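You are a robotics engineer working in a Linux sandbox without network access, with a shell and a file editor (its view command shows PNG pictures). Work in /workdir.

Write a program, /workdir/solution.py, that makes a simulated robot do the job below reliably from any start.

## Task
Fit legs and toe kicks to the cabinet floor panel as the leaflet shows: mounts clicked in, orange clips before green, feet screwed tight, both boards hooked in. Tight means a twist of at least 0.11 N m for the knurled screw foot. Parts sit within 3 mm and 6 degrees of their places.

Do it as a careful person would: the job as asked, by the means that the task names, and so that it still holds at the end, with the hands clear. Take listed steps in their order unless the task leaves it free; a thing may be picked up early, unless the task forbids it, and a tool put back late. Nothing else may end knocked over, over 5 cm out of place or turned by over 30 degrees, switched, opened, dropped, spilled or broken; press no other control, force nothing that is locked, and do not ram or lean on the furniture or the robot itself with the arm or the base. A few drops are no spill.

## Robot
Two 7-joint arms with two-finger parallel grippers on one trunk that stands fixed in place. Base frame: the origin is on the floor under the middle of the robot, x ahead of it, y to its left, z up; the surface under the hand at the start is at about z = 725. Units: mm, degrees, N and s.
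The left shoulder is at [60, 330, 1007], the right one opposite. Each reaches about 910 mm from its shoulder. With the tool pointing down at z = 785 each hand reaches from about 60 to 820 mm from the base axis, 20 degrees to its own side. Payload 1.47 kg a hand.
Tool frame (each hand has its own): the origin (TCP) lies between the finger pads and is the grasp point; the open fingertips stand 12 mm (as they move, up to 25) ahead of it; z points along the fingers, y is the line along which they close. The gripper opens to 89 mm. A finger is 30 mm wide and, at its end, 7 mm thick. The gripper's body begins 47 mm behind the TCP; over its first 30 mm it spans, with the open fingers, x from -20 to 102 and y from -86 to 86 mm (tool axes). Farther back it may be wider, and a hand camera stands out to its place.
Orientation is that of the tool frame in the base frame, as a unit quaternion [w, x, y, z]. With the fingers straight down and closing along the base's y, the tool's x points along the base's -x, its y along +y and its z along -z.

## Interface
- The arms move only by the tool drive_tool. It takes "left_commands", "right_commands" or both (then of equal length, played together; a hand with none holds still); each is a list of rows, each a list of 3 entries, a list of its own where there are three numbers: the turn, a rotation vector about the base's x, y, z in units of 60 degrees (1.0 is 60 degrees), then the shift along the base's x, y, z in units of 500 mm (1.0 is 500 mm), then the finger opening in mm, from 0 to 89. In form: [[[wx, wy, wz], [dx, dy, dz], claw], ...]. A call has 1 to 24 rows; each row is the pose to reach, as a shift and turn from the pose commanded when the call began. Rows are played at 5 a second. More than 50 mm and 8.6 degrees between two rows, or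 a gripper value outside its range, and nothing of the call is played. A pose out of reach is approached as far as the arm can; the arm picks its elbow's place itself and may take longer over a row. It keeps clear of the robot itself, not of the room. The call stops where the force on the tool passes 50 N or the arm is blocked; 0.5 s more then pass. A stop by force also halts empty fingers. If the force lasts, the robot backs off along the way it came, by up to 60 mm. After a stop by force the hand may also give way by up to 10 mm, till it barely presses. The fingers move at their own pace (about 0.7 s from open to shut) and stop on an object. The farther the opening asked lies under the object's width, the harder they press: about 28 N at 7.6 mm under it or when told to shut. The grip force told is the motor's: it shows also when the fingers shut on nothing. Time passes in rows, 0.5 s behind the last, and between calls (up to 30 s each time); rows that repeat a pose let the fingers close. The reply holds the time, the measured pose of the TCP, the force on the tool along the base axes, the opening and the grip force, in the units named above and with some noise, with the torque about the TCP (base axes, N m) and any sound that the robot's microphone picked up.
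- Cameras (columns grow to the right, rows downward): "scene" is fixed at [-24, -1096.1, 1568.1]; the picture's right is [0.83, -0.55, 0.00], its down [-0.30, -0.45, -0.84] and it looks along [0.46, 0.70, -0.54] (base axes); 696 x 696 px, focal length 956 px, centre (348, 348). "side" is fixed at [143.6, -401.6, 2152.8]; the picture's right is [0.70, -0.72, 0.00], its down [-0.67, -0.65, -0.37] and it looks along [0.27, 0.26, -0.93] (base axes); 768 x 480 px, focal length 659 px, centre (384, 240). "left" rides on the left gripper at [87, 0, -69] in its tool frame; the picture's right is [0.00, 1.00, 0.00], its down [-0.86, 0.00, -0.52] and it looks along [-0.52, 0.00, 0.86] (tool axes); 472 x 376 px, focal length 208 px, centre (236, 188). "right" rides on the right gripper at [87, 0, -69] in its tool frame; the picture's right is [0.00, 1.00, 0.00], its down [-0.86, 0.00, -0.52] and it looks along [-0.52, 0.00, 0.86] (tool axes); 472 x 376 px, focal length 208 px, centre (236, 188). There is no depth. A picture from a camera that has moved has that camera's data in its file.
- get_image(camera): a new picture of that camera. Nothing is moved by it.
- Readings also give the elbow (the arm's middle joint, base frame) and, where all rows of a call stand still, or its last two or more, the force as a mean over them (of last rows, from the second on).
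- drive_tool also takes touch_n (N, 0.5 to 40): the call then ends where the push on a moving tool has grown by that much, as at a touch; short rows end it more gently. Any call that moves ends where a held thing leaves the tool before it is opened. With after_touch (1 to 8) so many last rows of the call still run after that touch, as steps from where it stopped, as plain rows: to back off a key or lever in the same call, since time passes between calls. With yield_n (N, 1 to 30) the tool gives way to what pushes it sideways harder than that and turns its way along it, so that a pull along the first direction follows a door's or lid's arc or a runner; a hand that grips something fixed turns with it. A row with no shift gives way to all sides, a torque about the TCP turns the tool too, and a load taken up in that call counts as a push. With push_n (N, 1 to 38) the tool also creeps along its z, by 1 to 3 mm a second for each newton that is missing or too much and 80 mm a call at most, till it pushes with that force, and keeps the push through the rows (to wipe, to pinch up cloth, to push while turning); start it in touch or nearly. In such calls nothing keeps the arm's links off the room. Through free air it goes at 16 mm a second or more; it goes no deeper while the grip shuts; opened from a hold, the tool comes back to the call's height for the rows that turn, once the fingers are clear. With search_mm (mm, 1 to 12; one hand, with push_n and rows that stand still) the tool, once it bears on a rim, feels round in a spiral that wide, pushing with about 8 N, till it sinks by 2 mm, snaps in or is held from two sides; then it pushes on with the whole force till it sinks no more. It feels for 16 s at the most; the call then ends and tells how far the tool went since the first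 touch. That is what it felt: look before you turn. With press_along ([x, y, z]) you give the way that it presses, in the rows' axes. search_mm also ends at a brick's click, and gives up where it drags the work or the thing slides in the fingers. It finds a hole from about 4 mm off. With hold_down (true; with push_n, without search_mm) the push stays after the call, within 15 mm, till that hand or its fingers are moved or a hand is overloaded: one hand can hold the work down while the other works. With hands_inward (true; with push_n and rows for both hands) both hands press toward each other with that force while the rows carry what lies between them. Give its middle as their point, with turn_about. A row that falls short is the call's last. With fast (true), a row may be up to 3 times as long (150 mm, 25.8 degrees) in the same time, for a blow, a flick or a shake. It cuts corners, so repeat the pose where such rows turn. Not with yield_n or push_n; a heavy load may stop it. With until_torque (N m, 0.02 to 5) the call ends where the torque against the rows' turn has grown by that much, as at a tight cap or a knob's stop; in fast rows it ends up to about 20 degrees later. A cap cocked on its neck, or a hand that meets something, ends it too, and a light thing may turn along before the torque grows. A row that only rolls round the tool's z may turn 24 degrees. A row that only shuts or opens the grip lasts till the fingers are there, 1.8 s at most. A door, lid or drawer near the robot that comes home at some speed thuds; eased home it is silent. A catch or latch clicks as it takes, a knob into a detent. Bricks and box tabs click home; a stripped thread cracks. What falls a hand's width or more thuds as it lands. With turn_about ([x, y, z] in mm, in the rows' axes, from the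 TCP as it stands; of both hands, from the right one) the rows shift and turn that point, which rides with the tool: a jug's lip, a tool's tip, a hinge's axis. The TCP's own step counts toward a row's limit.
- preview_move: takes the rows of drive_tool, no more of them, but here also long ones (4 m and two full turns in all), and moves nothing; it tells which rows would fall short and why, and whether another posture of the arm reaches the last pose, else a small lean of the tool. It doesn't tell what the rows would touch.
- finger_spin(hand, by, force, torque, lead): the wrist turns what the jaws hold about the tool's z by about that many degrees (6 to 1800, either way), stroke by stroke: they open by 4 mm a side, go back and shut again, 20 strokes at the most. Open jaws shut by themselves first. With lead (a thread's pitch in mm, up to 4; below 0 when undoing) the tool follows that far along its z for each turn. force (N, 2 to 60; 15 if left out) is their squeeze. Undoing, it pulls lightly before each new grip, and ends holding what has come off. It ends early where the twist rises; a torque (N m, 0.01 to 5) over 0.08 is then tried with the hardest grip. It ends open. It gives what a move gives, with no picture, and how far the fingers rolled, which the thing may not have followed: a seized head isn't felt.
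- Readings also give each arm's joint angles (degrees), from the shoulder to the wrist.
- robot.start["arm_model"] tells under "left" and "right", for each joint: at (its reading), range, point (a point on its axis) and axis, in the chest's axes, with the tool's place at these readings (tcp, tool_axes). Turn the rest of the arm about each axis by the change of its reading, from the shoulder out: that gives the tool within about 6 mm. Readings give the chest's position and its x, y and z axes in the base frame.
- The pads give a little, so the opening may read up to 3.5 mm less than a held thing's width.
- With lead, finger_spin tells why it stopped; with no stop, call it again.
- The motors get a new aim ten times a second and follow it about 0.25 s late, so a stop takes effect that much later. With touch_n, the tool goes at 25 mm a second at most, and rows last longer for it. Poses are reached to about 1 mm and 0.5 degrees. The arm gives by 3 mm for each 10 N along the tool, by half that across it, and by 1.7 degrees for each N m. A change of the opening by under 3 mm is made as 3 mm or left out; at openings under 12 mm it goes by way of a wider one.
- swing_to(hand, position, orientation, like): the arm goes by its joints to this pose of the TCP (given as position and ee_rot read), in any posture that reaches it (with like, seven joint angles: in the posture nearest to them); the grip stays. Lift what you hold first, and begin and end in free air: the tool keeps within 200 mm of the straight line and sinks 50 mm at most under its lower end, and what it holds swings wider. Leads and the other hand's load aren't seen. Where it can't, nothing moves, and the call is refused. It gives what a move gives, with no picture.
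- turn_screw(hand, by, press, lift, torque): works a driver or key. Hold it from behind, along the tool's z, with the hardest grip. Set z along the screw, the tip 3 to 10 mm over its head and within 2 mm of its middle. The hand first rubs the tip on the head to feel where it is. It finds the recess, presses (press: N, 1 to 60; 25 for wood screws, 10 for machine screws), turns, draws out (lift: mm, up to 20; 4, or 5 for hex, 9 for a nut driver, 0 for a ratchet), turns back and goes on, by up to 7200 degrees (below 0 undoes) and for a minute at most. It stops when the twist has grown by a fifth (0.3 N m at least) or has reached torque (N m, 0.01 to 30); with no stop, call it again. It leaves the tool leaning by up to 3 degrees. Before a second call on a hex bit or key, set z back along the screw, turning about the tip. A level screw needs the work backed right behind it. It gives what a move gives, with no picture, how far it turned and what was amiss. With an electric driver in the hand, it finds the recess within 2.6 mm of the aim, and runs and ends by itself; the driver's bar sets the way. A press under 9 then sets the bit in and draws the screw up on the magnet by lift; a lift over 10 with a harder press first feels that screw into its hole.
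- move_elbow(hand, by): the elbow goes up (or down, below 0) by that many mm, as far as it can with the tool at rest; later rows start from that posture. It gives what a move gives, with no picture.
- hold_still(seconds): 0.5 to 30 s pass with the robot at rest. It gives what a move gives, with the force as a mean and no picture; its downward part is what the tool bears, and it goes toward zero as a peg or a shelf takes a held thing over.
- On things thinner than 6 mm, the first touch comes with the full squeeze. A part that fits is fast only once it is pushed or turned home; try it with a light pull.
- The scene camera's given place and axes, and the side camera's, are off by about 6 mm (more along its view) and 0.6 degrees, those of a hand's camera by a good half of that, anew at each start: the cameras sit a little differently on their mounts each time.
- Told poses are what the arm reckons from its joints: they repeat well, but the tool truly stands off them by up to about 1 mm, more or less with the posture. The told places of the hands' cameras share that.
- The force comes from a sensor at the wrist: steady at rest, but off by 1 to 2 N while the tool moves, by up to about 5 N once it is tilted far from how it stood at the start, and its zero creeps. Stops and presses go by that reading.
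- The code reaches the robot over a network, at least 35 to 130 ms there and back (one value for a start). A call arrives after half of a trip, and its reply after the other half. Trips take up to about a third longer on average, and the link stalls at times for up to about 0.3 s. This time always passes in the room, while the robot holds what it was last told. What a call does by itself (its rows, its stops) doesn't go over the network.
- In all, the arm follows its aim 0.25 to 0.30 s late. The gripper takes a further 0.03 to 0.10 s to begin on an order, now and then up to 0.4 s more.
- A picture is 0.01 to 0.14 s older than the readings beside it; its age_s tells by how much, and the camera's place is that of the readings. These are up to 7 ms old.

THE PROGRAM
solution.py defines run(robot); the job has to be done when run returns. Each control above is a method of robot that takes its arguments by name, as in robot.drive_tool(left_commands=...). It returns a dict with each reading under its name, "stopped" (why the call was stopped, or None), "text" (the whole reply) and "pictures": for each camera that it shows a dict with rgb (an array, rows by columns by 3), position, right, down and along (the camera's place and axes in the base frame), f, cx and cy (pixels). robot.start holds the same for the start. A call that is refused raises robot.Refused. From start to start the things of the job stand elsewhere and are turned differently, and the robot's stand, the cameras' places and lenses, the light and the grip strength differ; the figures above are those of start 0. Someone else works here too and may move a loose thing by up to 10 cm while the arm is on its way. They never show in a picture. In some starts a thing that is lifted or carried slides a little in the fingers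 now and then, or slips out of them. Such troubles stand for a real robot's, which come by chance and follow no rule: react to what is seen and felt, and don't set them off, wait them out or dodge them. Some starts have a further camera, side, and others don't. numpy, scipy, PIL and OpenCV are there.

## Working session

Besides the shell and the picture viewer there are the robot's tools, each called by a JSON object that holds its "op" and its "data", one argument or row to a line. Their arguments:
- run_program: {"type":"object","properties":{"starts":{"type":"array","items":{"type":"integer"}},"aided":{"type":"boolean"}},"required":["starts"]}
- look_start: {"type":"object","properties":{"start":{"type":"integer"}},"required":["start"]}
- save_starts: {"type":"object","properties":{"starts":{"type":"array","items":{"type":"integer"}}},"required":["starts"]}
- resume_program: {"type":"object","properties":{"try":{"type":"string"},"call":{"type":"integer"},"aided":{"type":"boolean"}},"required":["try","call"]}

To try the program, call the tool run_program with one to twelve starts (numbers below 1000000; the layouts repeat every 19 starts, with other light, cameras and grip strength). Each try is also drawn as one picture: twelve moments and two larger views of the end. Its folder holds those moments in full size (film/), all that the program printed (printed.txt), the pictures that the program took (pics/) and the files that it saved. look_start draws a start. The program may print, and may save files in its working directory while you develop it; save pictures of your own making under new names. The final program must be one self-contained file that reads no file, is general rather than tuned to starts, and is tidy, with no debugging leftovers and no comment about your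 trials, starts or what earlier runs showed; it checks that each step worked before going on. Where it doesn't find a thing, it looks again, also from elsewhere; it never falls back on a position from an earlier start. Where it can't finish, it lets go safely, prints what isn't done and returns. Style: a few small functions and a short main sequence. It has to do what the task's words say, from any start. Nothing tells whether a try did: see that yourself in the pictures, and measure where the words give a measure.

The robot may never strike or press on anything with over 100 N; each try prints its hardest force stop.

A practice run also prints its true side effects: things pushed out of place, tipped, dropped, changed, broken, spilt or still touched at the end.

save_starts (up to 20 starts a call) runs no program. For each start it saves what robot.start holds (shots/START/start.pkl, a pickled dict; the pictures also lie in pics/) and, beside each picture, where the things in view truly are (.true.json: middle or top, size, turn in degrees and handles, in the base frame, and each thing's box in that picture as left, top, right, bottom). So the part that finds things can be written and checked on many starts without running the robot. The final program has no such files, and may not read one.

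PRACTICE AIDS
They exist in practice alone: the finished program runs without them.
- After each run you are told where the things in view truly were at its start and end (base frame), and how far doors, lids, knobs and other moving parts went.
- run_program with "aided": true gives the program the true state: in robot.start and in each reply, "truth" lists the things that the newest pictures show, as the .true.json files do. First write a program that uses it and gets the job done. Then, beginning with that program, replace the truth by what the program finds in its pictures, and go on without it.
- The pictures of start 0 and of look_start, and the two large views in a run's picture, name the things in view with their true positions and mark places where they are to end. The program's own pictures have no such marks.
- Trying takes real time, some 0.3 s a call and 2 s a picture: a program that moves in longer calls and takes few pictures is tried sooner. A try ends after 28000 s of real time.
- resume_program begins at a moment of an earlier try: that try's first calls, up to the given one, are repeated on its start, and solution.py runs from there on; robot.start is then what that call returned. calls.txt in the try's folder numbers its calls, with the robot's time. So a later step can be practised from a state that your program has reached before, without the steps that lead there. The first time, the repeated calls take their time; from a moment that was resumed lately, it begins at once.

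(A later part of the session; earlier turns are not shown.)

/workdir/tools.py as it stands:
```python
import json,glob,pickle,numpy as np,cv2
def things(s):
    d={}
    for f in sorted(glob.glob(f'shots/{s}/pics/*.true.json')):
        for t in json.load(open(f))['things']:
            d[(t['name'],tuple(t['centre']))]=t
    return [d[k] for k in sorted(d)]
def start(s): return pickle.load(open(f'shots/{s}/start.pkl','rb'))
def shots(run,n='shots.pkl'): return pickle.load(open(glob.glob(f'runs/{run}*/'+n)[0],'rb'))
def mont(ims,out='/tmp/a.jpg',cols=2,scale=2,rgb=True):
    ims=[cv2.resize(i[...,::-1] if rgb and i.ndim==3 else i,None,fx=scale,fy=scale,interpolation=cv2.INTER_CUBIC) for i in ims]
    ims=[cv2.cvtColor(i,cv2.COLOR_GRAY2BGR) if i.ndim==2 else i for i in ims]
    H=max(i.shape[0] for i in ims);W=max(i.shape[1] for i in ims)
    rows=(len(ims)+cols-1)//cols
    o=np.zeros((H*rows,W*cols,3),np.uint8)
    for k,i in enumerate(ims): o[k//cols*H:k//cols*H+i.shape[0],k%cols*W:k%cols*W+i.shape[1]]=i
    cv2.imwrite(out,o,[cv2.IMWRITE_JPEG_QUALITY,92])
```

```bash
cd /workdir && for s in 200 201 202 203; do echo "== $s"; grep -E "DROP|STRAY|MISHAP|SETDOWN" runs/027_start$s/log.txt | cut -c1-190 | head -50; done
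```

```text
== 200
  98  143.4 DROP mount [551.3 -95.8 826.4  11.4  14.8]
 100  145.6 MISHAP a mount slipped out of the fingers
 175  236.5 STRAY mount [547. -96.] [560.4 -89.9 743.   48.3   0.2] [560. -90. 758.] 0.81 (0.79, True, False)
 339  500.3 DROP leg [ 526.3 -191.2  852.9   -0.4   15.2]
 341  503.4 MISHAP a leg slipped out of the fingers
 415  593.4 STRAY leg [ 526. -178.] [ 443.7 -216.6  748.4   81.1   49.8] [ 440. -181.  779.] 0.42 (0.6, True, False)
 431  631.8 STRAY leg [ 440. -181.] [ 415.3 -151.4  740.1   16.9   90.2] [ 429. -197.  740.] 0.68 (0.81, True, False)
 451  695.8 SETDOWN -2.4 20
 529  793.8 STRAY leg [516. 114.] [502.3 120.1 741.1 138.2  90.5] [545. 100. 741.] 0.74 (0.76, True, False)
 547  851.8 SETDOWN 3.6 0
 822 1247.8 SETDOWN 0.7 0
 878 1334.7 DROP foot [638.1 -28.6 851.1  29.9   0.2]
 880 1337.2 MISHAP a foot slipped out of the fingers
 955 1421.4 STRAY foot [638. -29.] [589.2 -53.5 779.3 179.9 179.6] [589. -54. 761.] 0.78 (0.74, True, False)
 974 1468.1 SETDOWN -0.6 100
1052 1561.3 STRAY foot [461. 114.] [ 436.4   92.8  739.6 -134.8   67.5] [448. 104. 746.] 0.72 (0.72, True, False)
1075 1626.8 SETDOWN -4.0 0
1183 1781.8 DROP foot [521.1 -15.3 851.6  59.9   0.1]
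1185 1784.1 MISHAP a foot slipped out of the fingers
1260 1867.5 STRAY foot [521. -15.] [523.2 -64.5 779.5 -54.1 179.7] [523. -65. 762.] 0.77 (0.79, True, False)
1283 1919.2 SETDOWN -0.3 100
1361 2006.3 STRAY foot [516. 115.] [490.2 129.6 722.  -54.6  28.4] [495. 122. 738.] 0.0 (0.63, False, False)
1465 2123.8 STRAY foot [516. 115.] [ 509.5  125.   771.5 -117.6  167.2] [506. 124. 754.] 0.46 (0.68, True, False)
1485 2148.3 STRAY foot [460.  45.] [500.8 125.  764.5 -99.9 147.3] [495. 117. 749.] 0.45 (0.57, True, False)
1505 2170.7 STRAY foot [495. 117.] [ 487.1  113.   769.  -144.   157.4] [493. 116. 752.] 0.42 (0.53, True, False)
1521 2191.5 STRAY foot [460. 190.] [494.9 112.5 711.3  89.7  13.2] [494. 116. 729.] 0.0 (0.53, False, False)
1541 2216.0 STRAY foot [605.  45.] [533.1 117.  726.7 180.   25.3] [525. 117. 743.] 0.39 (0.47, True, False)
1561 2238.0 STRAY foot [605. 190.] [529.6 107.5 745.2 134.4  89.1] [515. 118. 745.] 0.53 (0.64, True, False)
1581 2260.8 STRAY foot [515. 118.] [502.1 125.8 764.7  89.4 169. ] [503. 122. 747.] 0.48 (0.71, True, False)
1603 2289.1 STRAY foot [ 460. -100.] [ 408.3 -105.3  783.2 -145.7  165.2] [ 413. -105.  766.] 0.44 (0.66, True, False)
1617 2316.5 STRAY foot [460. 335.] [514.  415.5 808.8  71.6   6.3] [516. 415. 827.] 0.35 (0.59, True, False)
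1639 2339.3 STRAY foot [ 605. -100.] [663.1  -6.7 890.8  53.1 171.5] [661.  -9. 873.] 0.34 (0.69, True, False)
1661 2370.4 STRAY foot [605. 335.] [532.4 387.9 823.4  89.8  96.9] [532. 406. 821.] 0.45 (0.38, True, False)
1681 2398.8 STRAY foot [532. 406.] [522.9 440.1 840.6  98.9 124.2] [525. 425. 831.] 0.37 (0.52, True, False)
1701 2430.4 STRAY foot [750.  45.] [673.3  -9.7 900.5   8.5 161.9] [668.  -9. 884.] 0.32 (0.56, True, False)
1721 2455.5 STRAY foot [750. 190.] [721.4 154.3 745.8  -0.4 100. ] [704. 155. 743.] 0.0 (0.0, False, False)
1743 2487.3 STRAY foot [ 750. -100.] [ 758.8 -113.   783.3   18.   168.5] [ 762. -114.  766.] 0.42 (0.8, True, False)
1765 2519.6 STRAY foot [750. 335.] [750.3 358.6 756.3 -90.1 102.4] [750. 376. 752.] 0.0 (0.05, True, False)
1783 2541.5 STRAY foot [ 460. -245.] [ 523.4 -189.3  829.2   -0.1    3.2] [ 524. -189.  847.] 0.0 (0.03, True, False)
1803 2564.9 STRAY foot [ 605. -245.] [ 658.4 -187.1  836.7   -0.1    4.4] [ 658. -189.  855.] 0.0 (0.02, True, False)
1823 2591.3 STRAY foot [ 750. -245.] [ 777.7 -227.6  735.4   -0.6   72.2] [ 795. -227.  741.] 0.0 (0.02, False, False)
1839 2613.6 STRAY foot [ 460. -390.] [ 396.  -348.7  733.2  179.8   52.1] [ 383. -344.  744.] 0.32 (0.5, True, False)
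1859 2638.4 STRAY foot [ 605. -390.] [ 550.9 -470.8  828.7   90.    65.5] [ 550. -455.  836.] 0.0 (0.01, True, False)
1879 2663.8 STRAY foot [ 750. -390.] [ 830.3 -317.8  716.1   62.4    7.4] [ 831. -320.  734.] 0.0 (0.03, False, False)
1899 2690.7 STRAY foot [ 460. -535.] [ 532.1 -473.   838.2  -90.4   81.2] [ 532. -491.  841.] 0.0 (0.01, True, False)
1919 2714.6 STRAY foot [ 605. -535.] [ 552.2 -538.   738.6  -88.8  109.9] [ 552. -521.  732.] 0.0 (0.05, False, False)
1939 2736.4 STRAY foot [ 750. -535.] [ 808.7 -586.2  731.5 -172.6    3.6] [ 810. -586.  749.] 0.0 (0.0, True, False)
1949 2757.5 STRAY foot [367. 222.] [327.4 247.4 767.4 143.5 145. ] [336. 242. 753.] 0.43 (0.63, True, False)
1965 2774.8 STRAY foot [460. 190.] [487.2 130.  765.1 -80.9 154.6] [491. 123. 749.] 0.51 (0.51, True, False)
1985 2794.9 STRAY foot [491. 123.] [485.4 133.4 735.1 142.9  41.2] [492. 124. 749.] 0.44 (0.53, True, False)
== 201
 181  260.8 DROP mount [520.5  79.  826.3  90.1  15. ]
 183  263.5 MISHAP a mount slipped out of the fingers
 259  356.9 STRAY mount [517.  79.] [517.5  79.2 743.  -93.7   0.3] [517.  79. 758.] 0.81 (0.8, True, False)
 306  444.6 DROP leg [ 681.2 -130.4  849.9   89.9   14.6]
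 308  446.9 MISHAP a leg slipped out of the fingers
 382  536.7 STRAY leg [ 670. -131.] [ 721.7 -149.8  740.7   90.2   90.7] [ 769. -150.  740.] 0.78 (0.68, True, False)
 402  580.2 STRAY leg [ 769. -150.] [ 721.6 -150.   740.5   90.7   90.7] [ 769. -149.  740.] 0.82 (0.75, True, False)
 423  639.8 SETDOWN 0.5 90
 501  737.4 STRAY leg [681. 165.] [644.7 136.1 739.8 128.4  90.4] [682. 165. 739.] 0.81 (0.77, True, False)
 519  795.5 SETDOWN 2.5 0
 760 1138.0 SETDOWN 0.4 0
 781 1172.1 SETDOWN -1.4 0
 855 1281.1 MISHAP a green clip has been moved
 962 1437.1 DROP foot [629.8  11.9 837.4  30.1   0.1]
 964 1439.4 MISHAP a foot slipped out of the fingers
1040 1525.1 STRAY foot [630.  12.] [ 586.   -28.5  780.6 -126.   179.2] [586. -29. 763.] 0.8 (0.76, True, False)
1060 1575.8 SETDOWN 0.4 100
1171 1732.5 DROP foot [503.6  36.2 851.2  30.3   0.2]
1173 1734.7 MISHAP a foot slipped out of the fingers
1248 1820.2 STRAY foot [ 659. -285.] [ 649.3 -269.9  767.3   -0.7   69.1] [ 666. -270.  774.] 0.47 (0.55, True, False)
1270 1849.4 STRAY foot [503.  36.] [475.2  76.9 738.4 -36.8   3.4] [476.  76. 756.] 0.0 (0.02, False, False)
1373 1961.9 STRAY foot [ 659. -285.] [ 632.4 -272.   777.6 -171.1   69.1] [ 649. -271.  784.] 0.45 (0.41, True, False)
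1393 1987.3 STRAY foot [ 606. -340.] [ 659.6 -270.5  774.3 -175.1   90.9] [ 642. -270.  774.] 0.46 (0.32, True, False)
1413 2011.3 STRAY foot [ 642. -270.] [ 631.7 -269.   776.7 -171.7   66.3] [ 648. -269.  784.] 0.48 (0.42, True, False)
1433 2034.2 STRAY foot [ 606. -195.] [ 669.4 -258.7  786.5  179.7  100. ] [ 652. -258.  783.] 0.47 (0.44, True, False)
1453 2062.4 STRAY foot [ 652. -258.] [ 633.5 -268.2  774.4 -171.2   67.6] [ 650. -268.  781.] 0.46 (0.42, True, False)
1473 2090.5 STRAY foot [ 751. -340.] [ 660.  -279.5  766.5  179.1   60.1] [ 675. -279.  775.] 0.44 (0.61, True, False)
1493 2115.8 STRAY foot [ 675. -279.] [ 632.6 -280.7  782.3   -0.7   71.3] [ 650. -280.  788.] 0.44 (0.34, True, False)
1513 2140.2 STRAY foot [ 751. -195.] [ 670.8 -250.8  776.    80.   148.3] [ 670. -260.  761.] 0.39 (0.72, True, False)
1525 2158.8 STRAY foot [ 461. -340.] [ 446.8 -373.4  785.2  -81.1  176.5] [ 448. -374.  767.] 0.45 (0.81, True, False)
1545 2180.2 STRAY foot [ 606. -485.] [ 608.8 -476.1  733.    27.6   15.4] [ 604. -477.  750.] 0.0 (0.05, True, False)
1561 2202.7 STRAY foot [ 461. -195.] [ 363.3 -126.   740.2  -12.5   78.4] [ 381. -126.  744.] 0.43 (0.28, True, False)
1577 2225.6 STRAY foot [ 381. -126.] [477.9 -48.7 760.1 179.5  73.9] [461. -48. 765.] 0.0 (0.02, True, False)
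1597 2250.3 STRAY foot [ 751. -485.] [ 801.1 -544.5  726.8  -63.6    3.5] [ 802. -545.  745.] 0.0 (0.0, True, False)
1617 2275.9 STRAY foot [606. -50.] [656.   31.8 885.3  -0.9 160.6] [659.  37. 868.] 0.29 (0.76, True, False)
1637 2303.2 STRAY foot [751. -50.] [669.5  15.3 853.7 116.9  11.8] [667.  18. 871.] 0.27 (0.54, True, False)
1653 2330.5 STRAY foot [ 461. -485.] [ 448.6 -393.4  771.3   89.8  163.1] [ 447. -398.  754.] 0.22 (0.28, True, False)
1673 2355.8 STRAY foot [461. -50.] [ 476.6  -73.4  734.7 -179.1   80.7] [459. -71. 738.] 0.0 (0.02, False, False)
1695 2391.6 STRAY foot [606.  95.] [665.   43.3 889.8  36.1 169.7] [663.  41. 872.] 0.29 (0.74, True, False)
1715 2415.3 STRAY foot [751.  95.] [674.1  39.1 896.9 143.3 154.5] [666.  39. 881.] 0.24 (0.65, True, False)
1735 2436.8 STRAY foot [461.  95.] [517.6  39.6 837.3   0.    3.6] [517.  40. 855.] 0.0 (0.02, True, False)
1755 2460.2 STRAY foot [606. 240.] [659.9 340.5 750.3  78.3  94.7] [655. 323. 749.] 0.0 (0.01, True, False)
1775 2485.1 STRAY foot [751. 240.] [ 754.2  311.4  799.5 -117.6   32.5] [751. 303. 815.] 0.0 (0.22, True, False)
1791 2508.5 STRAY foot [461. 240.] [ 362.9  159.7  753.1 -176.    89.6] [381. 160. 753.] 0.39 (0.28, True, False)
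1811 2532.3 STRAY foot [606. 385.] [536.7 468.3 839.6  17.8 145.7] [527. 464. 825.] 0.41 (0.44, True, False)
1831 2556.6 STRAY foot [527. 464.] [526.4 484.6 811.   89.9  38.6] [525. 496. 825.] 0.41 (0.69, True, False)
1851 2580.3 STRAY foot [751. 385.] [674.  470.1 801.1 126.6   9.5] [673. 467. 819.] 0.0 (0.11, True, False)
1867 2600.0 STRAY foot [461. 385.] [516.1 448.2 823.   89.9  54.7] [517. 463. 833.] 0.0 (0.44, False, False)
1887 2622.9 STRAY foot [503.  36.] [524.6  36.8 826.7  -0.    6.3] [524.  39. 844.] 0.0 (0.01, True, False)
1907 2646.8 STRAY foot [461.  95.] [517.7  38.7 834.1   0.1   3.1] [518.  40. 852.] 0.0 (0.02, True, False)
== 202
 161  252.6 DROP mount [630.3  76.7 827.2  10.8  15.1]
 163  255.0 MISHAP a mount slipped out of the fingers
 360  556.3 DROP leg [714.3  23.8 852.6  85.3  15.3]
 362  558.4 MISHAP a leg slipped out of the fingers
 437  651.1 STRAY leg [702.  25.] [723.4  31.8 740.4 154.4  90.5] [770.  25. 740.] 0.8 (0.74, True, False)
 457  697.4 STRAY leg [770.  25.] [ 723.1   31.8  739.7 -158.8   90.1] [770.  25. 740.] 0.8 (0.77, True, False)
 475  755.1 SETDOWN -0.5 90
 553  858.2 STRAY leg [681. 165.] [ 636.4  175.9  739.9 -160.    90.3] [682. 164. 740.] 0.77 (0.76, True, False)
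 571  916.6 SETDOWN 1.1 10
 674 1063.3 SETDOWN -0.1 0
 764 1200.0 SETDOWN 0.1 0
 784 1234.2 MISHAP a orange clip slipped out of the fingers
 963 1523.6 DROP foot [633.6  32.7 850.5  30.1   0.1]
 965 1525.9 MISHAP a foot slipped out of the fingers
1041 1617.7 STRAY foot [634.  32.] [587.7  28.2 779.8  62.7 179.7] [588.  28. 762.] 0.8 (0.75, True, False)
1059 1660.2 SETDOWN -0.4 110
1137 1759.6 STRAY foot [571. 165.] [534.  190.1 766.7  17.9 141.1] [545. 192. 753.] 0.46 (0.73, True, False)
1241 1882.8 STRAY foot [571. 165.] [535.  186.5 764.8   8.1 139.8] [546. 191. 751.] 0.45 (0.75, True, False)
1261 1909.7 STRAY foot [607.  95.] [547.6 167.  771.7  35.9 148.5] [554. 174. 756.] 0.42 (0.5, True, False)
1281 1934.5 STRAY foot [554. 174.] [534.5 191.7 719.3  25.5  26. ] [542. 192. 735.] 0.0 (0.75, False, False)
1301 1958.2 STRAY foot [607. 240.] [542.9 197.3 772.6 -10.9 162.9] [548. 195. 756.] 0.42 (0.77, True, False)
1321 1981.2 STRAY foot [548. 195.] [546.9 182.3 765.7  90.4 154.7] [546. 190. 750.] 0.49 (0.75, True, False)
1341 2005.3 STRAY foot [462.  95.] [551.7 166.4 731.3 -55.   30.4] [545. 173. 747.] 0.45 (0.38, True, False)
1361 2030.4 STRAY foot [545. 173.] [533.  190.1 725.6  26.   31.2] [542. 192. 741.] 0.0 (0.76, False, False)
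1377 2051.4 STRAY foot [462. 240.] [549.3 208.7 733.   71.7  46. ] [544. 197. 745.] 0.45 (0.65, True, False)
1397 2076.0 STRAY foot [544. 197.] [ 551.7  202.2  721.7 -133.5   18.5] [550. 197. 739.] 0.0 (0.78, False, False)
1417 2103.4 STRAY foot [752.  95.] [776.5 106.5 740.9  -0.   63.6] [793. 106. 749.] 0.0 (0.01, True, False)
1437 2129.1 STRAY foot [752. 240.] [670.4 274.5 842.8 -88.4  91.5] [671. 292. 842.] 0.0 (0.02, True, False)
1459 2160.9 STRAY foot [607. -50.] [637.   32.5 769.7  73.6  90.2] [619.  33. 770.] 0.0 (0.09, True, False)
1481 2193.0 STRAY foot [607. 385.] [523.5 448.3 818.9  89.9  53.8] [523. 463. 829.] 0.39 (0.45, True, False)
1503 2222.1 STRAY foot [462. -50.] [476.5 -67.7 769.1 177.3  87. ] [459. -68. 770.] 0.0 (0.01, False, False)
1521 2250.7 STRAY foot [462. 385.] [520.  450.  816.  -90.2  54.1] [520. 465. 827.] 0.38 (0.43, True, False)
1543 2279.8 STRAY foot [752. -50.] [774.  -99.  732.3   0.1  71.9] [ 791. -100.  738.] 0.0 (0.04, False, False)
1565 2310.6 STRAY foot [752. 385.] [750.6 408.6 750.8 -90.2 103.5] [751. 426. 747.] 0.0 (0.07, False, False)
1587 2340.7 STRAY foot [ 607. -195.] [ 534.1 -277.5  777.6  -44.2  157.6] [ 530. -283.  761.] 0.35 (0.82, True, False)
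1603 2364.4 STRAY foot [ 462. -195.] [ 529.1 -264.4  747.1   26.6   17.5] [ 524. -267.  764.] 0.35 (0.47, True, False)
1623 2390.4 STRAY foot [ 752. -195.] [ 768.1 -211.7  731.2   -0.8   61.5] [ 784. -212.  740.] 0.0 (0.02, False, False)
1643 2419.9 STRAY foot [ 607. -340.] [ 525.2 -291.8  780.7   30.6  167.6] [ 526. -288.  763.] 0.4 (0.8, True, False)
1655 2443.2 STRAY foot [ 462. -340.] [ 534.3 -286.8  782.2   27.2  165.5] [ 530. -286.  765.] 0.45 (0.81, True, False)
1675 2469.8 STRAY foot [ 530. -286.] [ 535.  -285.3  780.8 -153.1  164.7] [ 530. -285.  763.] 0.45 (0.83, True, False)
1695 2498.1 STRAY foot [ 752. -340.] [ 672.2 -332.9  773.7   53.6   20.5] [ 670. -339.  790.] 0.3 (0.41, True, False)
1715 2527.3 STRAY foot [ 607. -485.] [ 579.1 -433.3  841.5  -90.2   70. ] [ 579. -450.  848.] 0.0 (0.02, True, False)
1731 2551.6 STRAY foot [ 462. -485.] [ 446.3 -428.1  781.   -35.8  166.5] [ 450. -427.  764.] 0.38 (0.77, True, False)
1751 2576.3 STRAY foot [ 752. -485.] [ 670.6 -423.4  828.7  -90.5   72.7] [ 671. -440.  834.] 0.0 (0.01, True, False)
1757 2593.7 STRAY foot [366. 284.] [415.3 214.2 757.5 179.8  65.6] [399. 214. 765.] 0.0 (0.01, False, False)
1773 2607.9 STRAY foot [462. 240.] [546.6 191.4 767.1 170.8 157.8] [541. 195. 751.] 0.44 (0.69, True, False)
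1793 2628.8 STRAY foot [541. 195.] [547.4 185.4 768.4 -99.5 164.7] [547. 190. 751.] 0.47 (0.74, True, False)
1809 2648.6 STRAY foot [462. 385.] [520.7 449.8 815.8 -90.2  55.3] [521. 465. 826.] 0.36 (0.44, True, False)
1829 2673.3 STRAY foot [462.  95.] [ 538.5  166.4  763.8 -108.3  154.9] [540. 174. 748.] 0.46 (0.39, True, False)
1849 2698.6 STRAY foot [540. 174.] [ 552.   202.8  724.6 -116.6   22.9] [550. 196. 741.] 0.0 (0.76, False, False)
== 203
 155  225.9 DROP mount [708.  179.6 826.8  26.3  14.9]
 157  228.9 MISHAP a mount slipped out of the fingers
 233  319.4 STRAY mount [705. 177.] [706.4 191.9 749.8  -8.  103.3] [692. 194. 746.] 0.7 (0.84, True, False)
 251  372.1 SETDOWN -1.0 100
 329  467.9 STRAY mount [676. 215.] [683.1 201.4 750.7 -60.5 103.3] [676. 214. 747.] 0.75 (0.85, True, False)
 347  519.2 SETDOWN 0.1 100
 425  611.8 STRAY mount [676. 215.] [681.8 203.8 750.6 -63.3 103.5] [675. 217. 747.] 0.75 (0.84, True, False)
 443  666.0 SETDOWN -0.1 100
 521  764.5 STRAY mount [676. 215.] [682.6 202.9 750.5 -59.3 103.8] [675. 215. 747.] 0.75 (0.86, True, False)
 539  819.0 SETDOWN -0.4 100
 617  915.0 STRAY mount [676. 215.] [682.2 204.4 750.4 -59.5 103.2] [675. 217. 747.] 0.72 (0.85, True, False)
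 635  966.3 SETDOWN -0.7 100
 712 1062.0 STRAY foot [ 618. -487.] [ 615.4 -487.7  724.8  170.9    7.6] [ 618. -488.  743.] 0.67 (0.86, True, False)
 734 1092.6 STRAY mount [676. 215.] [681.4 203.6 750.5 121.  103.5] [674. 216. 747.] 0.74 (0.87, True, False)
 752 1143.4 SETDOWN -0.2 100
 830 1238.9 STRAY mount [676. 215.] [681.7 203.2 750.5 -62.7 103.3] [675. 216. 747.] 0.71 (0.84, True, False)
 848 1293.2 SETDOWN -0.2 100
 925 1390.7 STRAY foot [ 619. -487.] [ 615.1 -487.   724.    53.5    7.9] [ 618. -487.  742.] 0.66 (0.86, True, False)
 947 1422.9 STRAY mount [676. 215.] [682.1 203.2 750.3 -59.3 103.2] [675. 216. 747.] 0.73 (0.85, True, False)
 965 1478.6 SETDOWN -0.5 100
1043 1573.3 STRAY mount [676. 215.] [682.6 203.8 750.3 -59.9 103.4] [675. 216. 747.] 0.74 (0.85, True, False)
1061 1628.4 SETDOWN -0.9 100
1139 1723.1 STRAY mount [676. 215.] [682.2 202.6 750.2 -59.5 103.9] [675. 215. 747.] 0.77 (0.86, True, False)
1157 1776.7 SETDOWN -1.0 100
1235 1872.5 STRAY mount [676. 215.] [682.4 204.1 750.5 -61.2 103.4] [675. 217. 747.] 0.77 (0.87, True, False)
1253 1924.3 SETDOWN -0.5 100
1331 2019.9 STRAY mount [676. 215.] [682.  203.5 750.6 -62.3 103.5] [675. 216. 747.] 0.73 (0.86, True, False)
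1349 2073.4 SETDOWN -0.1 100
1427 2169.0 STRAY mount [676. 215.] [682.2 204.3 750.8 -60.4 103.5] [675. 217. 747.] 0.74 (0.84, True, False)
1445 2220.4 SETDOWN -0.0 100
1523 2317.1 STRAY mount [676. 215.] [681.8 203.3 750.4 -60.6 103.7] [675. 216. 747.] 0.75 (0.86, True, False)
1541 2372.0 SETDOWN -0.2 100
1619 2470.0 STRAY mount [676. 215.] [682.2 204.2 750.4 -61.3 103.5] [675. 217. 747.] 0.72 (0.85, True, False)
1637 2525.3 SETDOWN -0.5 100
```

```bash
cd /workdir && cat v6.py s23.py dev.py
```

```text
from dev import *
ims=[]
for f in sys.argv[1:]:
    V,d=views_of(f);B=[Body(*b) for b in d['bodies']];p=Body(d['kind'],d['found'])
    for v in V:
        e=p.edges;e=e[v.sees(e[:,:3],[*B,p])]
        if len(e)<5: continue
        h=hits(v,e);ims.append(overlay(v,[(e,(255,0,0)),(e[h],(0,255,0))],size=300))
mont(ims[:20],cols=5,scale=1)
from dev import *
files=[]
for run in sorted(glob.glob('runs/026_*'))+['runs/020_start86','runs/020_start89','runs/021_start94','runs/023_start94','runs/025_start105','runs/025_start106']:
    seen=set()
    for f in sorted(glob.glob(run+'/stray*')):
        d=pickle.load(open(f,'rb'));key=(d['kind'],*(d['place']//25))
        if key not in seen and len(seen)<9: seen.add(key);files.append(f)
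for f in files[int(sys.argv[1])::2]:
    V,d=views_of(f);kind=d['kind'];B=[Body(*b) for b in d['bodies']]
    for b in B:
        if b.kind=='foot' and b.pose[2,3]<723 and lean(b.pose)<20: b.pose=at(*b.middle[:2],779)@rigid(turn=(180,0,0))
    part,score=best_fit(kind,[B[0].pose@s.seat for s in SLOTS if s.kind==kind and norm((B[0].pose@s.seat)[:2,3]-d['place'])<100]+stray_candidates(kind,V,B,d['place'],30),V,B)
    e=at(*part.shape.middles[0])@rigid(turn=(180,0,0))@at(*-part.shape.middles[0])
    part,score=best_fit(kind,[part.pose,part.pose@e,part.pose@at(yaw=180)],V,B)
    old=Body(kind,d['found']);old.why=''
    print(f[5:],kind,'old',old.middle.round().astype(int),round(lean(old.pose)),old.why,'new',part.middle.round().astype(int),round(lean(part.pose)),round(score,2),part.why,flush=True)
import types,glob,time,re,sys
from tools import *
for f in sorted(glob.glob('/workdir/src/*.py')): exec(compile(open(f).read(),f,'exec'))
def log(*a):
    if VERBOSE[0]: print(*a)
VERBOSE=[0]
def save(*a,**k):pass
def save_state(*a):pass
class FakeRobot:
    start=start(0);Refused=Exception
def bench_of(path):
    b=Bench(FakeRobot);load_state(b,pickle.load(open(path,'rb')));return b
@cache
def casts_of(run):
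    f=glob.glob(run+'/survey*.pkl');out={}
    for v in (views_of(f[0],False)[0] if f else []): out.setdefault(v.side,v.cast())
    return out
def views_of(path,cast=True):
    d=pickle.load(open(path,'rb'));out=[]
    for r in d['views']:
        v=View.__new__(View);v.rgb=r['rgb'];v.light=(r['rgb'].astype('f4')/255)**2.2+.002;v.focal,v.centre,v.camera,v.grey=r['focal'],r['centre'],r['camera'],np.median(v.light[...,1]);v.hand=types.SimpleNamespace(cast=casts_of(path[:path.rindex('/')]).get(r['side'],np.zeros(3)) if cast else 0);v.screens=[Body(*b) for b in r['screens']];v.side=r['side'];out.append(v)
    return out,d
def overlay(v,items,zoom=True,size=400):
    U=[v.pixels(apply(inv(v.camera),P[:,:3])) for P,c in items]
    if zoom:
        u=U[0] if len(U[0]) else np.array([[0,0],[400,400.]]);c=(u.max(0)+u.min(0))/2;h=max((u.max(0)-u.min(0)).max()/2*1.4,20);k=size/2/h;W=H=size
    else: c=v.centre;k=size/400;W,H=int(v.rgb.shape[1]*k),int(v.rgb.shape[0]*k)
    A=np.array([[k,0,W/2-k*c[0]],[0,k,H/2-k*c[1]]]);w=cv2.warpAffine((255*(v.rgb/255)**.7).astype('u1'),A,(W,H),flags=cv2.INTER_CUBIC)
    for u,(P,col) in zip(U,items):
        for q in u:
            if np.abs(q).max()<2000: cv2.circle(w,tuple((((q-c)*k+[W/2,H/2])*16).astype(int)),16,col,-1,cv2.LINE_AA,4)
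    return w
def survey_of(run):
    V,_=views_of(glob.glob(run+'/survey*.pkl')[0]);b=bench_of(sorted(glob.glob(run+'/state*.pkl'))[0])
    for v in V: b.hands[v.side=='right'].cast=v.hand.cast;v.hand=b.hands[v.side=='right']
    for h in b.hands: h.camera=np.eye(4)
    calibrate(b,V)
    return b,V
```

```bash
cd /workdir && ls runs/027_start200/stray* | head -12 && python3 v6.py runs/027_start200/stray1052.pkl runs/027_start200/stray1361.pkl runs/027_start202/stray1137.pkl runs/027_start201/stray1248.pkl
```

```text
runs/027_start200/stray0175.pkl
runs/027_start200/stray0415.pkl
runs/027_start200/stray0431.pkl
runs/027_start200/stray0529.pkl
runs/027_start200/stray0955.pkl
runs/027_start200/stray1052.pkl
runs/027_start200/stray1260.pkl
runs/027_start200/stray1361.pkl
runs/027_start200/stray1465.pkl
runs/027_start200/stray1485.pkl
runs/027_start200/stray1505.pkl
runs/027_start200/stray1521.pkl
```

View /tmp/a.jpg

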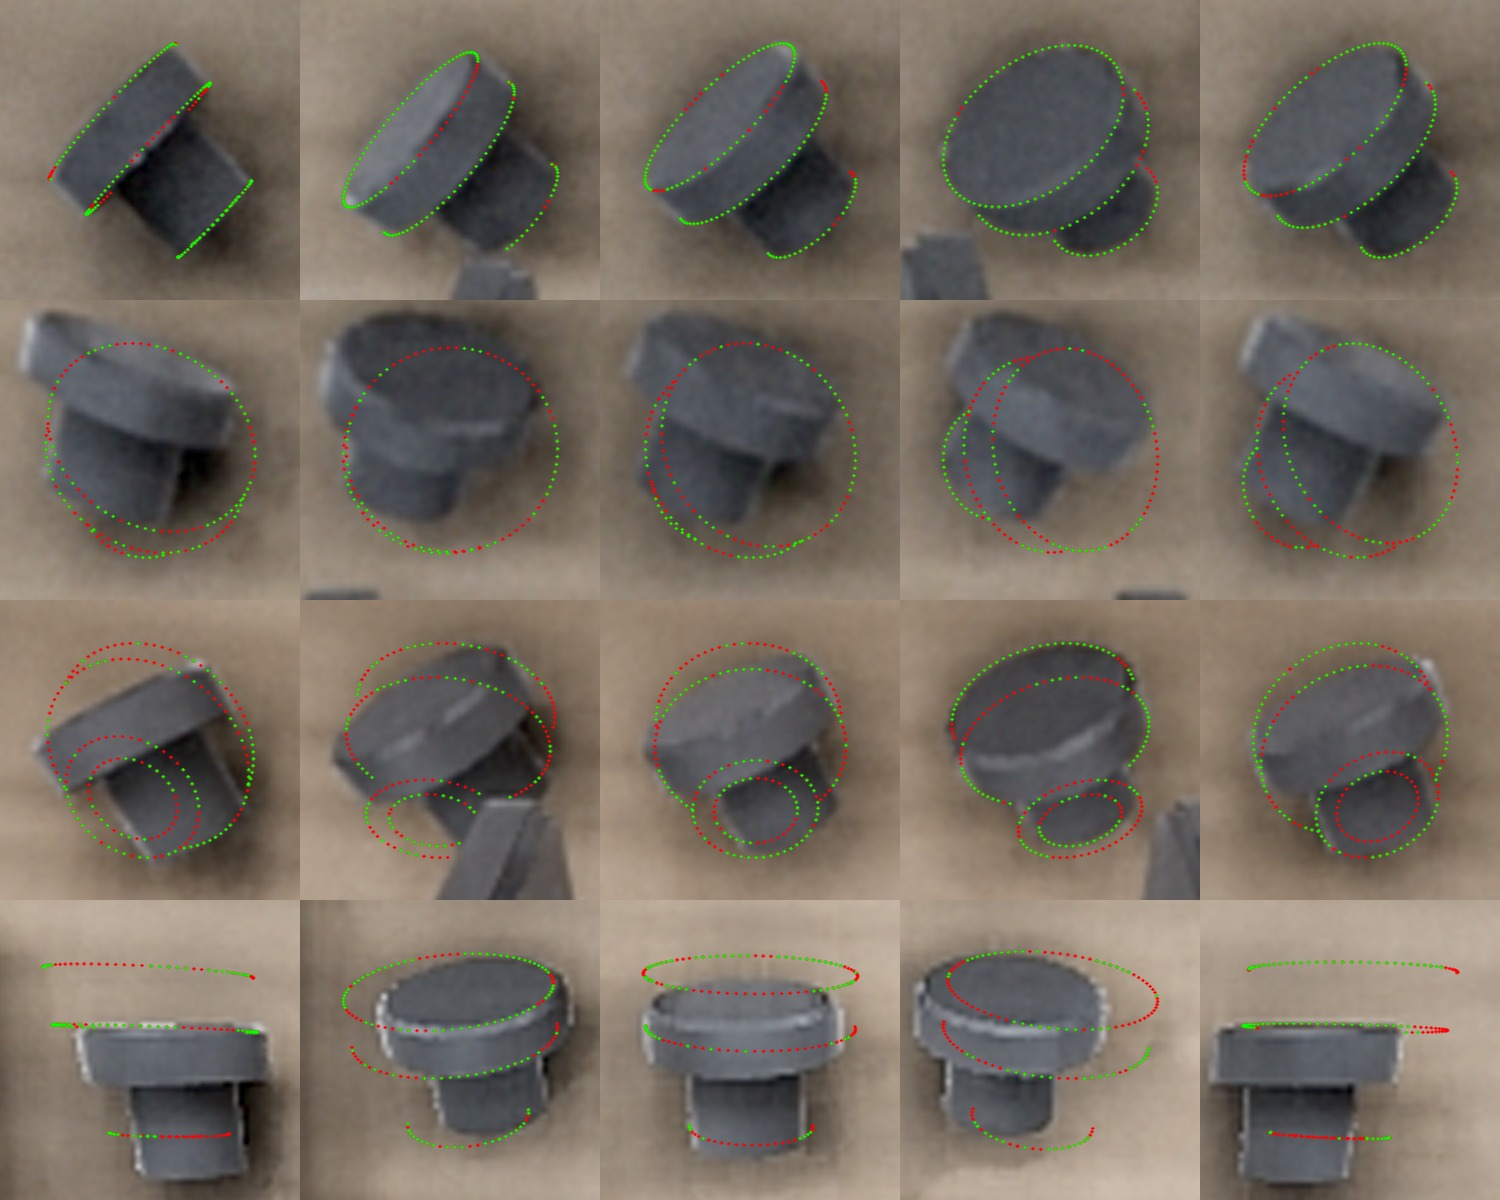

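```bash
cd /workdir && for s in 204 205 206 207; do echo "== $s"; grep -E "DROP|STRAY|MISHAP|SETDOWN" runs/027_start$s/log.txt | grep -v " 0.0 (" | grep -vE " 0\.[23][0-9]? \(" | cut -c1-150 | head -42; done; grep -E "MOVE" runs/027_start203/log.txt | head -8
```

```text
== 204
 181  271.6 DROP mount [537.5  53.9 826.1  86.4  15.3]
 183  273.8 MISHAP a mount slipped out of the fingers
 320  472.1 DROP leg [ 528.8 -179.9  851.9    0.1   14.9]
 322  474.4 MISHAP a leg slipped out of the fingers
 396  568.4 STRAY leg [ 529. -168.] [ 531.3 -142.3  744.   169.7    0.3] [ 531. -142.  791.] 0.73 (0.45, True, False)
 541  811.0 SETDOWN 0.6 0
 662 1001.5 DROP foot [640.8 -27.9 851.   60.3   0.2]
 664 1004.2 MISHAP a foot slipped out of the fingers
 739 1090.1 STRAY foot [641. -28.] [ 607.   -64.   780.5 -126.2  179.4] [607. -64. 763.] 0.8 (0.81, True, False)
 761 1151.8 SETDOWN 10.9 100
 839 1243.9 STRAY foot [626. 116.] [591.8 131.  739.  170.5  68.8] [608. 130. 745.] 0.67 (0.86, True, False)
 860 1305.9 SETDOWN -2.6 0
 967 1464.6 DROP foot [542.   22.4 845.4 -24.9   0.1]
 969 1466.9 MISHAP a foot slipped out of the fingers
1231 1793.4 STRAY foot [461. -99.] [ 398.2 -110.1  754.5  164.1   85.6] [ 381. -108.  756.] 0.41 (0.34, True, False)
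1487 2131.3 STRAY foot [ 606. -389.] [ 679.8 -395.7  784.6  -99.3  176.4] [ 680. -397.  767.] 0.47 (0.77, True, False)
1507 2157.3 STRAY foot [ 680. -397.] [ 683.4 -395.7  785.6   45.1  172.4] [ 681. -397.  768.] 0.47 (0.8, True, False)
1523 2180.1 STRAY foot [ 461. -389.] [ 494.  -403.4  786.  -145.3  167.7] [ 490. -404.  769.] 0.48 (0.78, True, False)
1543 2204.4 STRAY foot [ 751. -389.] [ 676.8 -397.   784.5  -54.4  173.6] [ 679. -398.  767.] 0.5 (0.79, True, False)
1563 2231.2 STRAY foot [ 679. -398.] [ 684.3 -397.2  784.9 -118.2  171.6] [ 682. -397.  767.] 0.45 (0.82, True, False)
1721 2441.7 STRAY foot [606. 336.] [523.  416.7 822.2 -75.3  87.7] [522. 399. 823.] 0.42 (0.38, True, False)
1963 2779.7 STRAY foot [ 461. -389.] [ 482.4 -400.2  785.3  -72.6  166.6] [ 486. -403.  768.] 0.46 (0.8, True, False)
1983 2803.5 STRAY foot [ 606. -389.] [ 683.4 -395.8  785.3   62.5  172. ] [ 681. -397.  768.] 0.46 (0.77, True, False)
2003 2828.9 STRAY foot [ 681. -397.] [ 684.8 -396.5  784.3 -126.5  170.7] [ 682. -397.  767.] 0.45 (0.8, True, False)
2023 2853.8 STRAY foot [ 751. -389.] [ 674.6 -396.   784.6  170.4  168.3] [ 678. -397.  767.] 0.49 (0.79, True, False)
2043 2879.5 STRAY foot [ 678. -397.] [ 685.5 -395.4  783.9   90.2  169.1] [ 682. -397.  766.] 0.48 (0.79, True, False)
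== 205
 177  287.0 DROP mount [563.8 193.  817.3  19.6  14.9]
 179  289.3 MISHAP a mount slipped out of the fingers
 375  577.3 DROP leg [548.2  36.5 852.5  90.   15.1]
 377  579.6 MISHAP a leg slipped out of the fingers
 452  675.5 STRAY leg [536.  37.] [ 512.8   76.3  739.3 -163.8   90.3] [500. 122. 739.] 0.81 (0.73, True, False)
 472  718.0 STRAY leg [500. 122.] [ 513.5   76.6  737.7 -163.8   90.1] [500. 122. 738.] 0.79 (0.78, True, False)
 492  782.8 SETDOWN -4.6 0
 616  972.7 MISHAP a orange clip has been moved
 788 1236.9 DROP foot [641.6 -27.6 850.6  29.8   0.2]
 790 1239.2 MISHAP a foot slipped out of the fingers
 865 1325.8 STRAY foot [642. -27.] [612.4 -40.5 780.4 -72.8 178. ] [613. -40. 762.] 0.79 (0.69, True, False)
 885 1377.5 SETDOWN -1.1 100
 963 1471.2 STRAY foot [625. 115.] [ 605.6  112.4  767.7 -135.7  167.9] [609. 114. 750.] 0.46 (0.76, True, False)
1067 1595.4 STRAY foot [625. 115.] [606.6 112.6 771.1  53.8 169.8] [609. 114. 753.] 0.45 (0.75, True, False)
1087 1621.0 STRAY foot [605.  45.] [593.5 121.7 738.8 161.   67.6] [609. 115. 746.] 0.68 (0.86, True, False)
1107 1644.3 STRAY foot [609. 115.] [593.2 121.7 740.3 161.1  67.8] [609. 115. 747.] 0.68 (0.85, True, False)
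1125 1700.6 SETDOWN -3.4 0
1267 1912.0 DROP foot [ 642.2 -211.3  851.6   30.1    0.2]
1269 1914.3 MISHAP a foot slipped out of the fingers
1549 2261.3 STRAY foot [ 605. -390.] [ 634.6 -422.6  761.   161.6  179.8] [ 635. -423.  743.] 0.77 (0.75, True, False)
1567 2306.9 SETDOWN -0.4 100
1644 2402.5 STRAY foot [ 680. -360.] [ 646.9 -359.1  738.1  170.4   67.7] [ 663. -362.  745.] 0.73 (0.86, True, False)
1662 2452.3 SETDOWN -1.7 0
1770 2596.6 DROP foot [ 519.1 -199.1  852.1   -0.2    0.1]
1772 2598.9 MISHAP a foot slipped out of the fingers
2106 3008.8 STRAY foot [460.  45.] [519.1  -9.3 891.7  53.8 178.6] [519. -10. 874.] 0.47 (0.5, True, False)
2236 3180.7 STRAY foot [ 460. -535.] [ 523.4 -552.7  761.9  180.   179.7] [ 523. -553.  744.] 0.79 (0.7, True, False)
2256 3205.9 STRAY foot [ 523. -553.] [ 523.  -552.8  761.5  179.9  179.5] [ 523. -553.  744.] 0.77 (0.72, True, False)
2277 3248.4 SETDOWN -0.4 100
2354 3330.9 STRAY foot [ 515. -405.] [ 487.  -409.7  768.    -0.1  142.6] [ 498. -409.  754.] 0.44 (0.74, True, False)
2459 3445.2 STRAY foot [ 515. -405.] [ 486.9 -408.4  767.9   -9.7  139.7] [ 498. -409.  754.] 0.45 (0.74, True, False)
2475 3463.5 STRAY foot [ 460. -390.] [ 498.  -416.2  724.2    0.7    7.9] [ 499. -414.  742.] 0.41 (0.69, True, False)
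2495 3488.0 STRAY foot [ 605. -390.] [ 536.2 -411.4  759.9   -1.1  111.7] [ 520. -410.  753.] 0.47 (0.61, True, False)
2515 3514.2 STRAY foot [ 520. -410.] [ 514.7 -414.4  768.8  143.6  147.2] [ 506. -410.  754.] 0.44 (0.76, True, False)
2733 3787.6 STRAY foot [460.  45.] [519.6  -8.7 891.8  17.8 177.4] [520.  -9. 874.] 0.46 (0.53, True, False)
2917 4038.1 STRAY foot [369. 218.] [373.8 232.1 756.5  -0.1  92. ] [356. 235. 756.] 0.43 (0.33, True, False)
2965 4091.5 STRAY foot [460.  45.] [519.2  -9.6 892.5   0.  178.7] [519. -10. 875.] 0.49 (0.6, True, False)
3251 4469.3 STRAY foot [ 460. -390.] [ 505.2 -410.   771.4   -9.3  168.7] [ 502. -410.  754.] 0.42 (0.75, True, False)
3271 4492.2 STRAY foot [ 605. -390.] [ 536.7 -410.3  760.3    0.9  112.1] [ 520. -409.  754.] 0.49 (0.6, True, False)
3291 4514.7 STRAY foot [ 520. -409.] [ 515.6 -413.3  769.2  -36.1  145.2] [ 506. -409.  754.] 0.45 (0.75, True, False)
== 206
 128  198.2 DROP mount [520.8 -86.2 825.9   3.8  15. ]
 130  200.6 MISHAP a mount slipped out of the fingers
 205  299.5 STRAY mount [517. -86.] [532.2 -84.7 742.4 -95.4   0.6] [532. -85. 757.] 0.79 (0.8, True, False)
 407  621.5 DROP leg [688.   32.  852.4  90.3  14.9]
 409  623.9 MISHAP a leg slipped out of the fingers
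 484  724.4 STRAY leg [676.  32.] [703.4  68.2 739.3 126.2  90.3] [741.  96. 739.] 0.75 (0.73, True, False)
 504  770.4 STRAY leg [741.  96.] [703.4  67.5 738.6 126.1  89.8] [742.  95. 739.] 0.81 (0.78, True, False)
 522  828.3 SETDOWN -1.0 90
 600  934.0 STRAY leg [681. 114.] [636.4 129.2 740.6 165.4  90.6] [681. 114. 740.] 0.75 (0.72, True, False)
 618  991.3 SETDOWN -0.9 20
 696 1095.5 STRAY leg [516. 115.] [ 498.5  124.   740.3 -149.8   90.5] [541. 104. 740.] 0.74 (0.74, True, False)
 714 1153.0 SETDOWN 0.8 0
 950 1517.7 SETDOWN -0.2 0
1009 1612.3 DROP foot [639.5 -17.  850.9  60.    0.1]
1011 1614.7 MISHAP a foot slipped out of the fingers
1086 1704.4 STRAY foot [639. -17.] [620.8 -13.7 756.9  26.9  67.2] [606. -21. 764.] 0.76 (0.65, True, False)
1109 1771.6 SETDOWN -0.3 0
1244 1971.8 DROP foot [ 663.8 -228.   842.6  -30.     0.3]
1246 1974.2 MISHAP a foot slipped out of the fingers
1446 2218.4 STRAY foot [ 606. -245.] [ 540.5 -299.9  782.7  107.3  165.5] [ 537. -298.  765.] 0.43 (0.78, True, False)
1546 2365.1 STRAY foot [ 606. -390.] [ 674.  -471.9  761.4   -9.8  179.7] [ 674. -472.  744.] 0.8 (0.87, True, False)
1566 2394.4 STRAY foot [ 674. -472.] [ 674.  -471.7  761.3  180.   179.4] [ 674. -472.  743.] 0.8 (0.85, True, False)
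1585 2444.0 SETDOWN -0.9 0
1610 2488.7 SETDOWN -1.6 110
1688 2583.8 STRAY foot [571. 115.] [529.  115.9 738.6 -20.   66.8] [543. 107. 746.] 0.72 (0.85, True, False)
1706 2635.8 SETDOWN 0.3 0
1811 2787.5 DROP foot [ 521.9 -195.4  851.5   60.1    0.1]
1813 2789.9 MISHAP a foot slipped out of the fingers
2085 3115.2 STRAY foot [ 461. -390.] [ 488.7 -478.1  727.1  116.2   25.4] [ 491. -471.  743.] 0.44 (0.78, True, False)
2105 3136.9 STRAY foot [ 491. -471.] [ 493.5 -497.8  739.1  -90.2   67.5] [ 493. -481.  746.] 0.7 (0.88, True, False)
2123 3177.2 SETDOWN -0.7 0
2144 3225.7 SETDOWN -0.0 0
== 207
 170  268.5 MISHAP a mount has been moved
 245  382.3 DROP mount [557.   58.5 825.8  79.   14.7]
 247  384.7 MISHAP a mount slipped out of the fingers
 323  487.3 STRAY mount [554.  59.] [577.6  57.7 742.1 -77.4   1. ] [578.  58. 757.] 0.77 (0.78, True, False)
 431  671.7 DROP leg [682.9  55.9 851.1  89.5  14.9]
 433  674.1 MISHAP a leg slipped out of the fingers
 652 1023.1 STRAY leg [751.  96.] [776.9  38.  739.6 165.8  90.2] [789.  84. 739.] 0.74 (0.72, True, False)
 679 1091.5 MISHAP no leg can be reached
 754 1195.8 STRAY leg [789.  84.] [777.2  38.2 738.9 165.7  90. ] [789.  84. 739.] 0.72 (0.75, True, False)
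 754 1195.8 MISHAP no leg can be reached
 829 1320.8 STRAY leg [789.  84.] [777.1  38.4 739.1 165.5  89.9] [789.  84. 739.] 0.77 (0.77, True, False)
 849 1381.6 SETDOWN -0.8 90
 927 1485.6 STRAY leg [682. 211.] [648.5 181.  738.9 131.3  90. ] [684. 212. 739.] 0.74 (0.81, True, False)
 945 1547.2 SETDOWN 4.7 0
1179 1917.5 DROP foot [633.6  26.8 851.5 -57.2   0.3]
1181 1920.0 MISHAP a foot slipped out of the fingers
1257 2007.7 STRAY foot [634.  27.] [ 568.7   14.4  780.6 -142.6  176.8] [568.  14. 763.] 0.75 (0.74, True, False)
1277 2035.1 STRAY foot [568.  14.] [568.5  13.9 780.2 179.1 176.9] [567.  14. 762.] 0.76 (0.71, True, False)
1295 2078.8 SETDOWN 0.2 110
1477 2302.8 STRAY foot [571. 166.] [543.1 178.3 765.2  -9.9 142.5] [554. 175. 751.] 0.42 (0.75, True, False)
1497 2329.3 STRAY foot [607.  96.] [545.7 166.8 728.4  27.3  27.7] [554. 167. 744.] 0.42 (0.68, True, False)
1517 2356.4 STRAY foot [554. 167.] [550.  165.  768.2  54.  153.8] [554. 172. 752.] 0.41 (0.71, True, False)
1537 2383.5 STRAY foot [607. 241.] [546.7 186.2 764.2 143.5 137.9] [555. 178. 751.] 0.41 (0.76, True, False)
1557 2410.5 STRAY foot [555. 178.] [ 553.3  175.   769.7 -171.2  172. ] [556. 174. 752.] 0.41 (0.73, True, False)
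1577 2439.4 STRAY foot [462.  96.] [533.  170.5 766.3 -18.3 149.7] [542. 169. 751.] 0.41 (0.49, True, False)
1613 2493.0 STRAY foot [462. 241.] [554.5 171.2 763.8 179.7 152.5] [546. 171. 748.] 0.46 (0.61, True, False)
1633 2520.0 STRAY foot [546. 171.] [539.3 183.2 738.5 -27.5  67.5] [554. 176. 745.] 0.62 (0.85, True, False)
1655 2583.7 SETDOWN -3.7 0
1766 2757.3 DROP foot [561.8  -9.3 814.7  30.    0.3]
1768 2760.2 MISHAP a foot slipped out of the fingers
1843 2844.9 STRAY foot [562. -10.] [539.3  15.9 757.8 134.5  71.6] [550.   2. 764.] 0.71 (0.78, True, False)
1863 2900.9 SETDOWN 1.4 0
2001 3093.1 DROP foot [ 520.8 -142.2  851.4   29.5    0.2]
2003 3095.5 MISHAP a foot slipped out of the fingers
2239 3376.0 STRAY foot [461. -49.] [522.1  39.9 892.7 -90.  175.9] [521.  41. 875.] 0.4 (0.69, True, False)
2271 3423.8 STRAY foot [ 461. -339.] [ 388.8 -255.5  743.7 -172.7   68.9] [ 372. -255.  750.] 0.57 (0.48, True, False)
2385 3576.1 STRAY foot [606.  96.] [524.3  42.  891.3 179.9 175.5] [523.  42. 873.] 0.41 (0.67, True, False)
2405 3602.1 STRAY foot [523.  42.] [525.4  41.7 891.5   0.1 173.5] [523.  41. 874.] 0.4 (0.63, True, False)
2605 3866.3 STRAY foot [606. 386.] [526.9 466.4 839.9  88.8 100.5] [525. 449. 837.] 0.4 (0.34, True, False)
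2657 3939.9 STRAY foot [368. 214.] [342.8 231.1 742.1  -1.2  80.2] [360. 231. 745.] 0.48 (0.34, True, False)
2749 4058.2 STRAY foot [606.  96.] [ 524.3   41.7  891.7 -162.5  175.7] [523.  42. 874.] 0.43 (0.69, True, False)
2791 4120.3 STRAY foot [461. -49.] [ 519.8   39.4  893.4 -179.8  176. ] [520.  41. 876.] 0.44 (0.67, True, False)
  80   86.3 MOVE 0 mount [463.6  72.5 725.   12.1   0. ] right 10 40 0 2.7
 107  157.5 MOVE 1 mount [472.5 300.4 725.   70.8   0. ] left 0 40 90 2.1
 140  203.0 MOVE 2 mount [695.  202.  725.   34.8   0. ] left 10 40 0 2.8
 234  319.4 MOVE 2 mount [706.4 191.9 749.8  -8.  103.3] left -110 50 None 23.9
 330  467.9 MOVE 2 mount [683.1 201.4 750.7 -60.5 103.3] left -100 50 None 21.2
 426  611.8 MOVE 2 mount [681.8 203.8 750.6 -63.3 103.5] left -100 50 None 21.2
 522  764.5 MOVE 2 mount [682.6 202.9 750.5 -59.3 103.8] left -100 50 None 21.2
 618  915.0 MOVE 2 mount [682.2 204.4 750.4 -59.5 103.2] left -110 50 None 21.2
```

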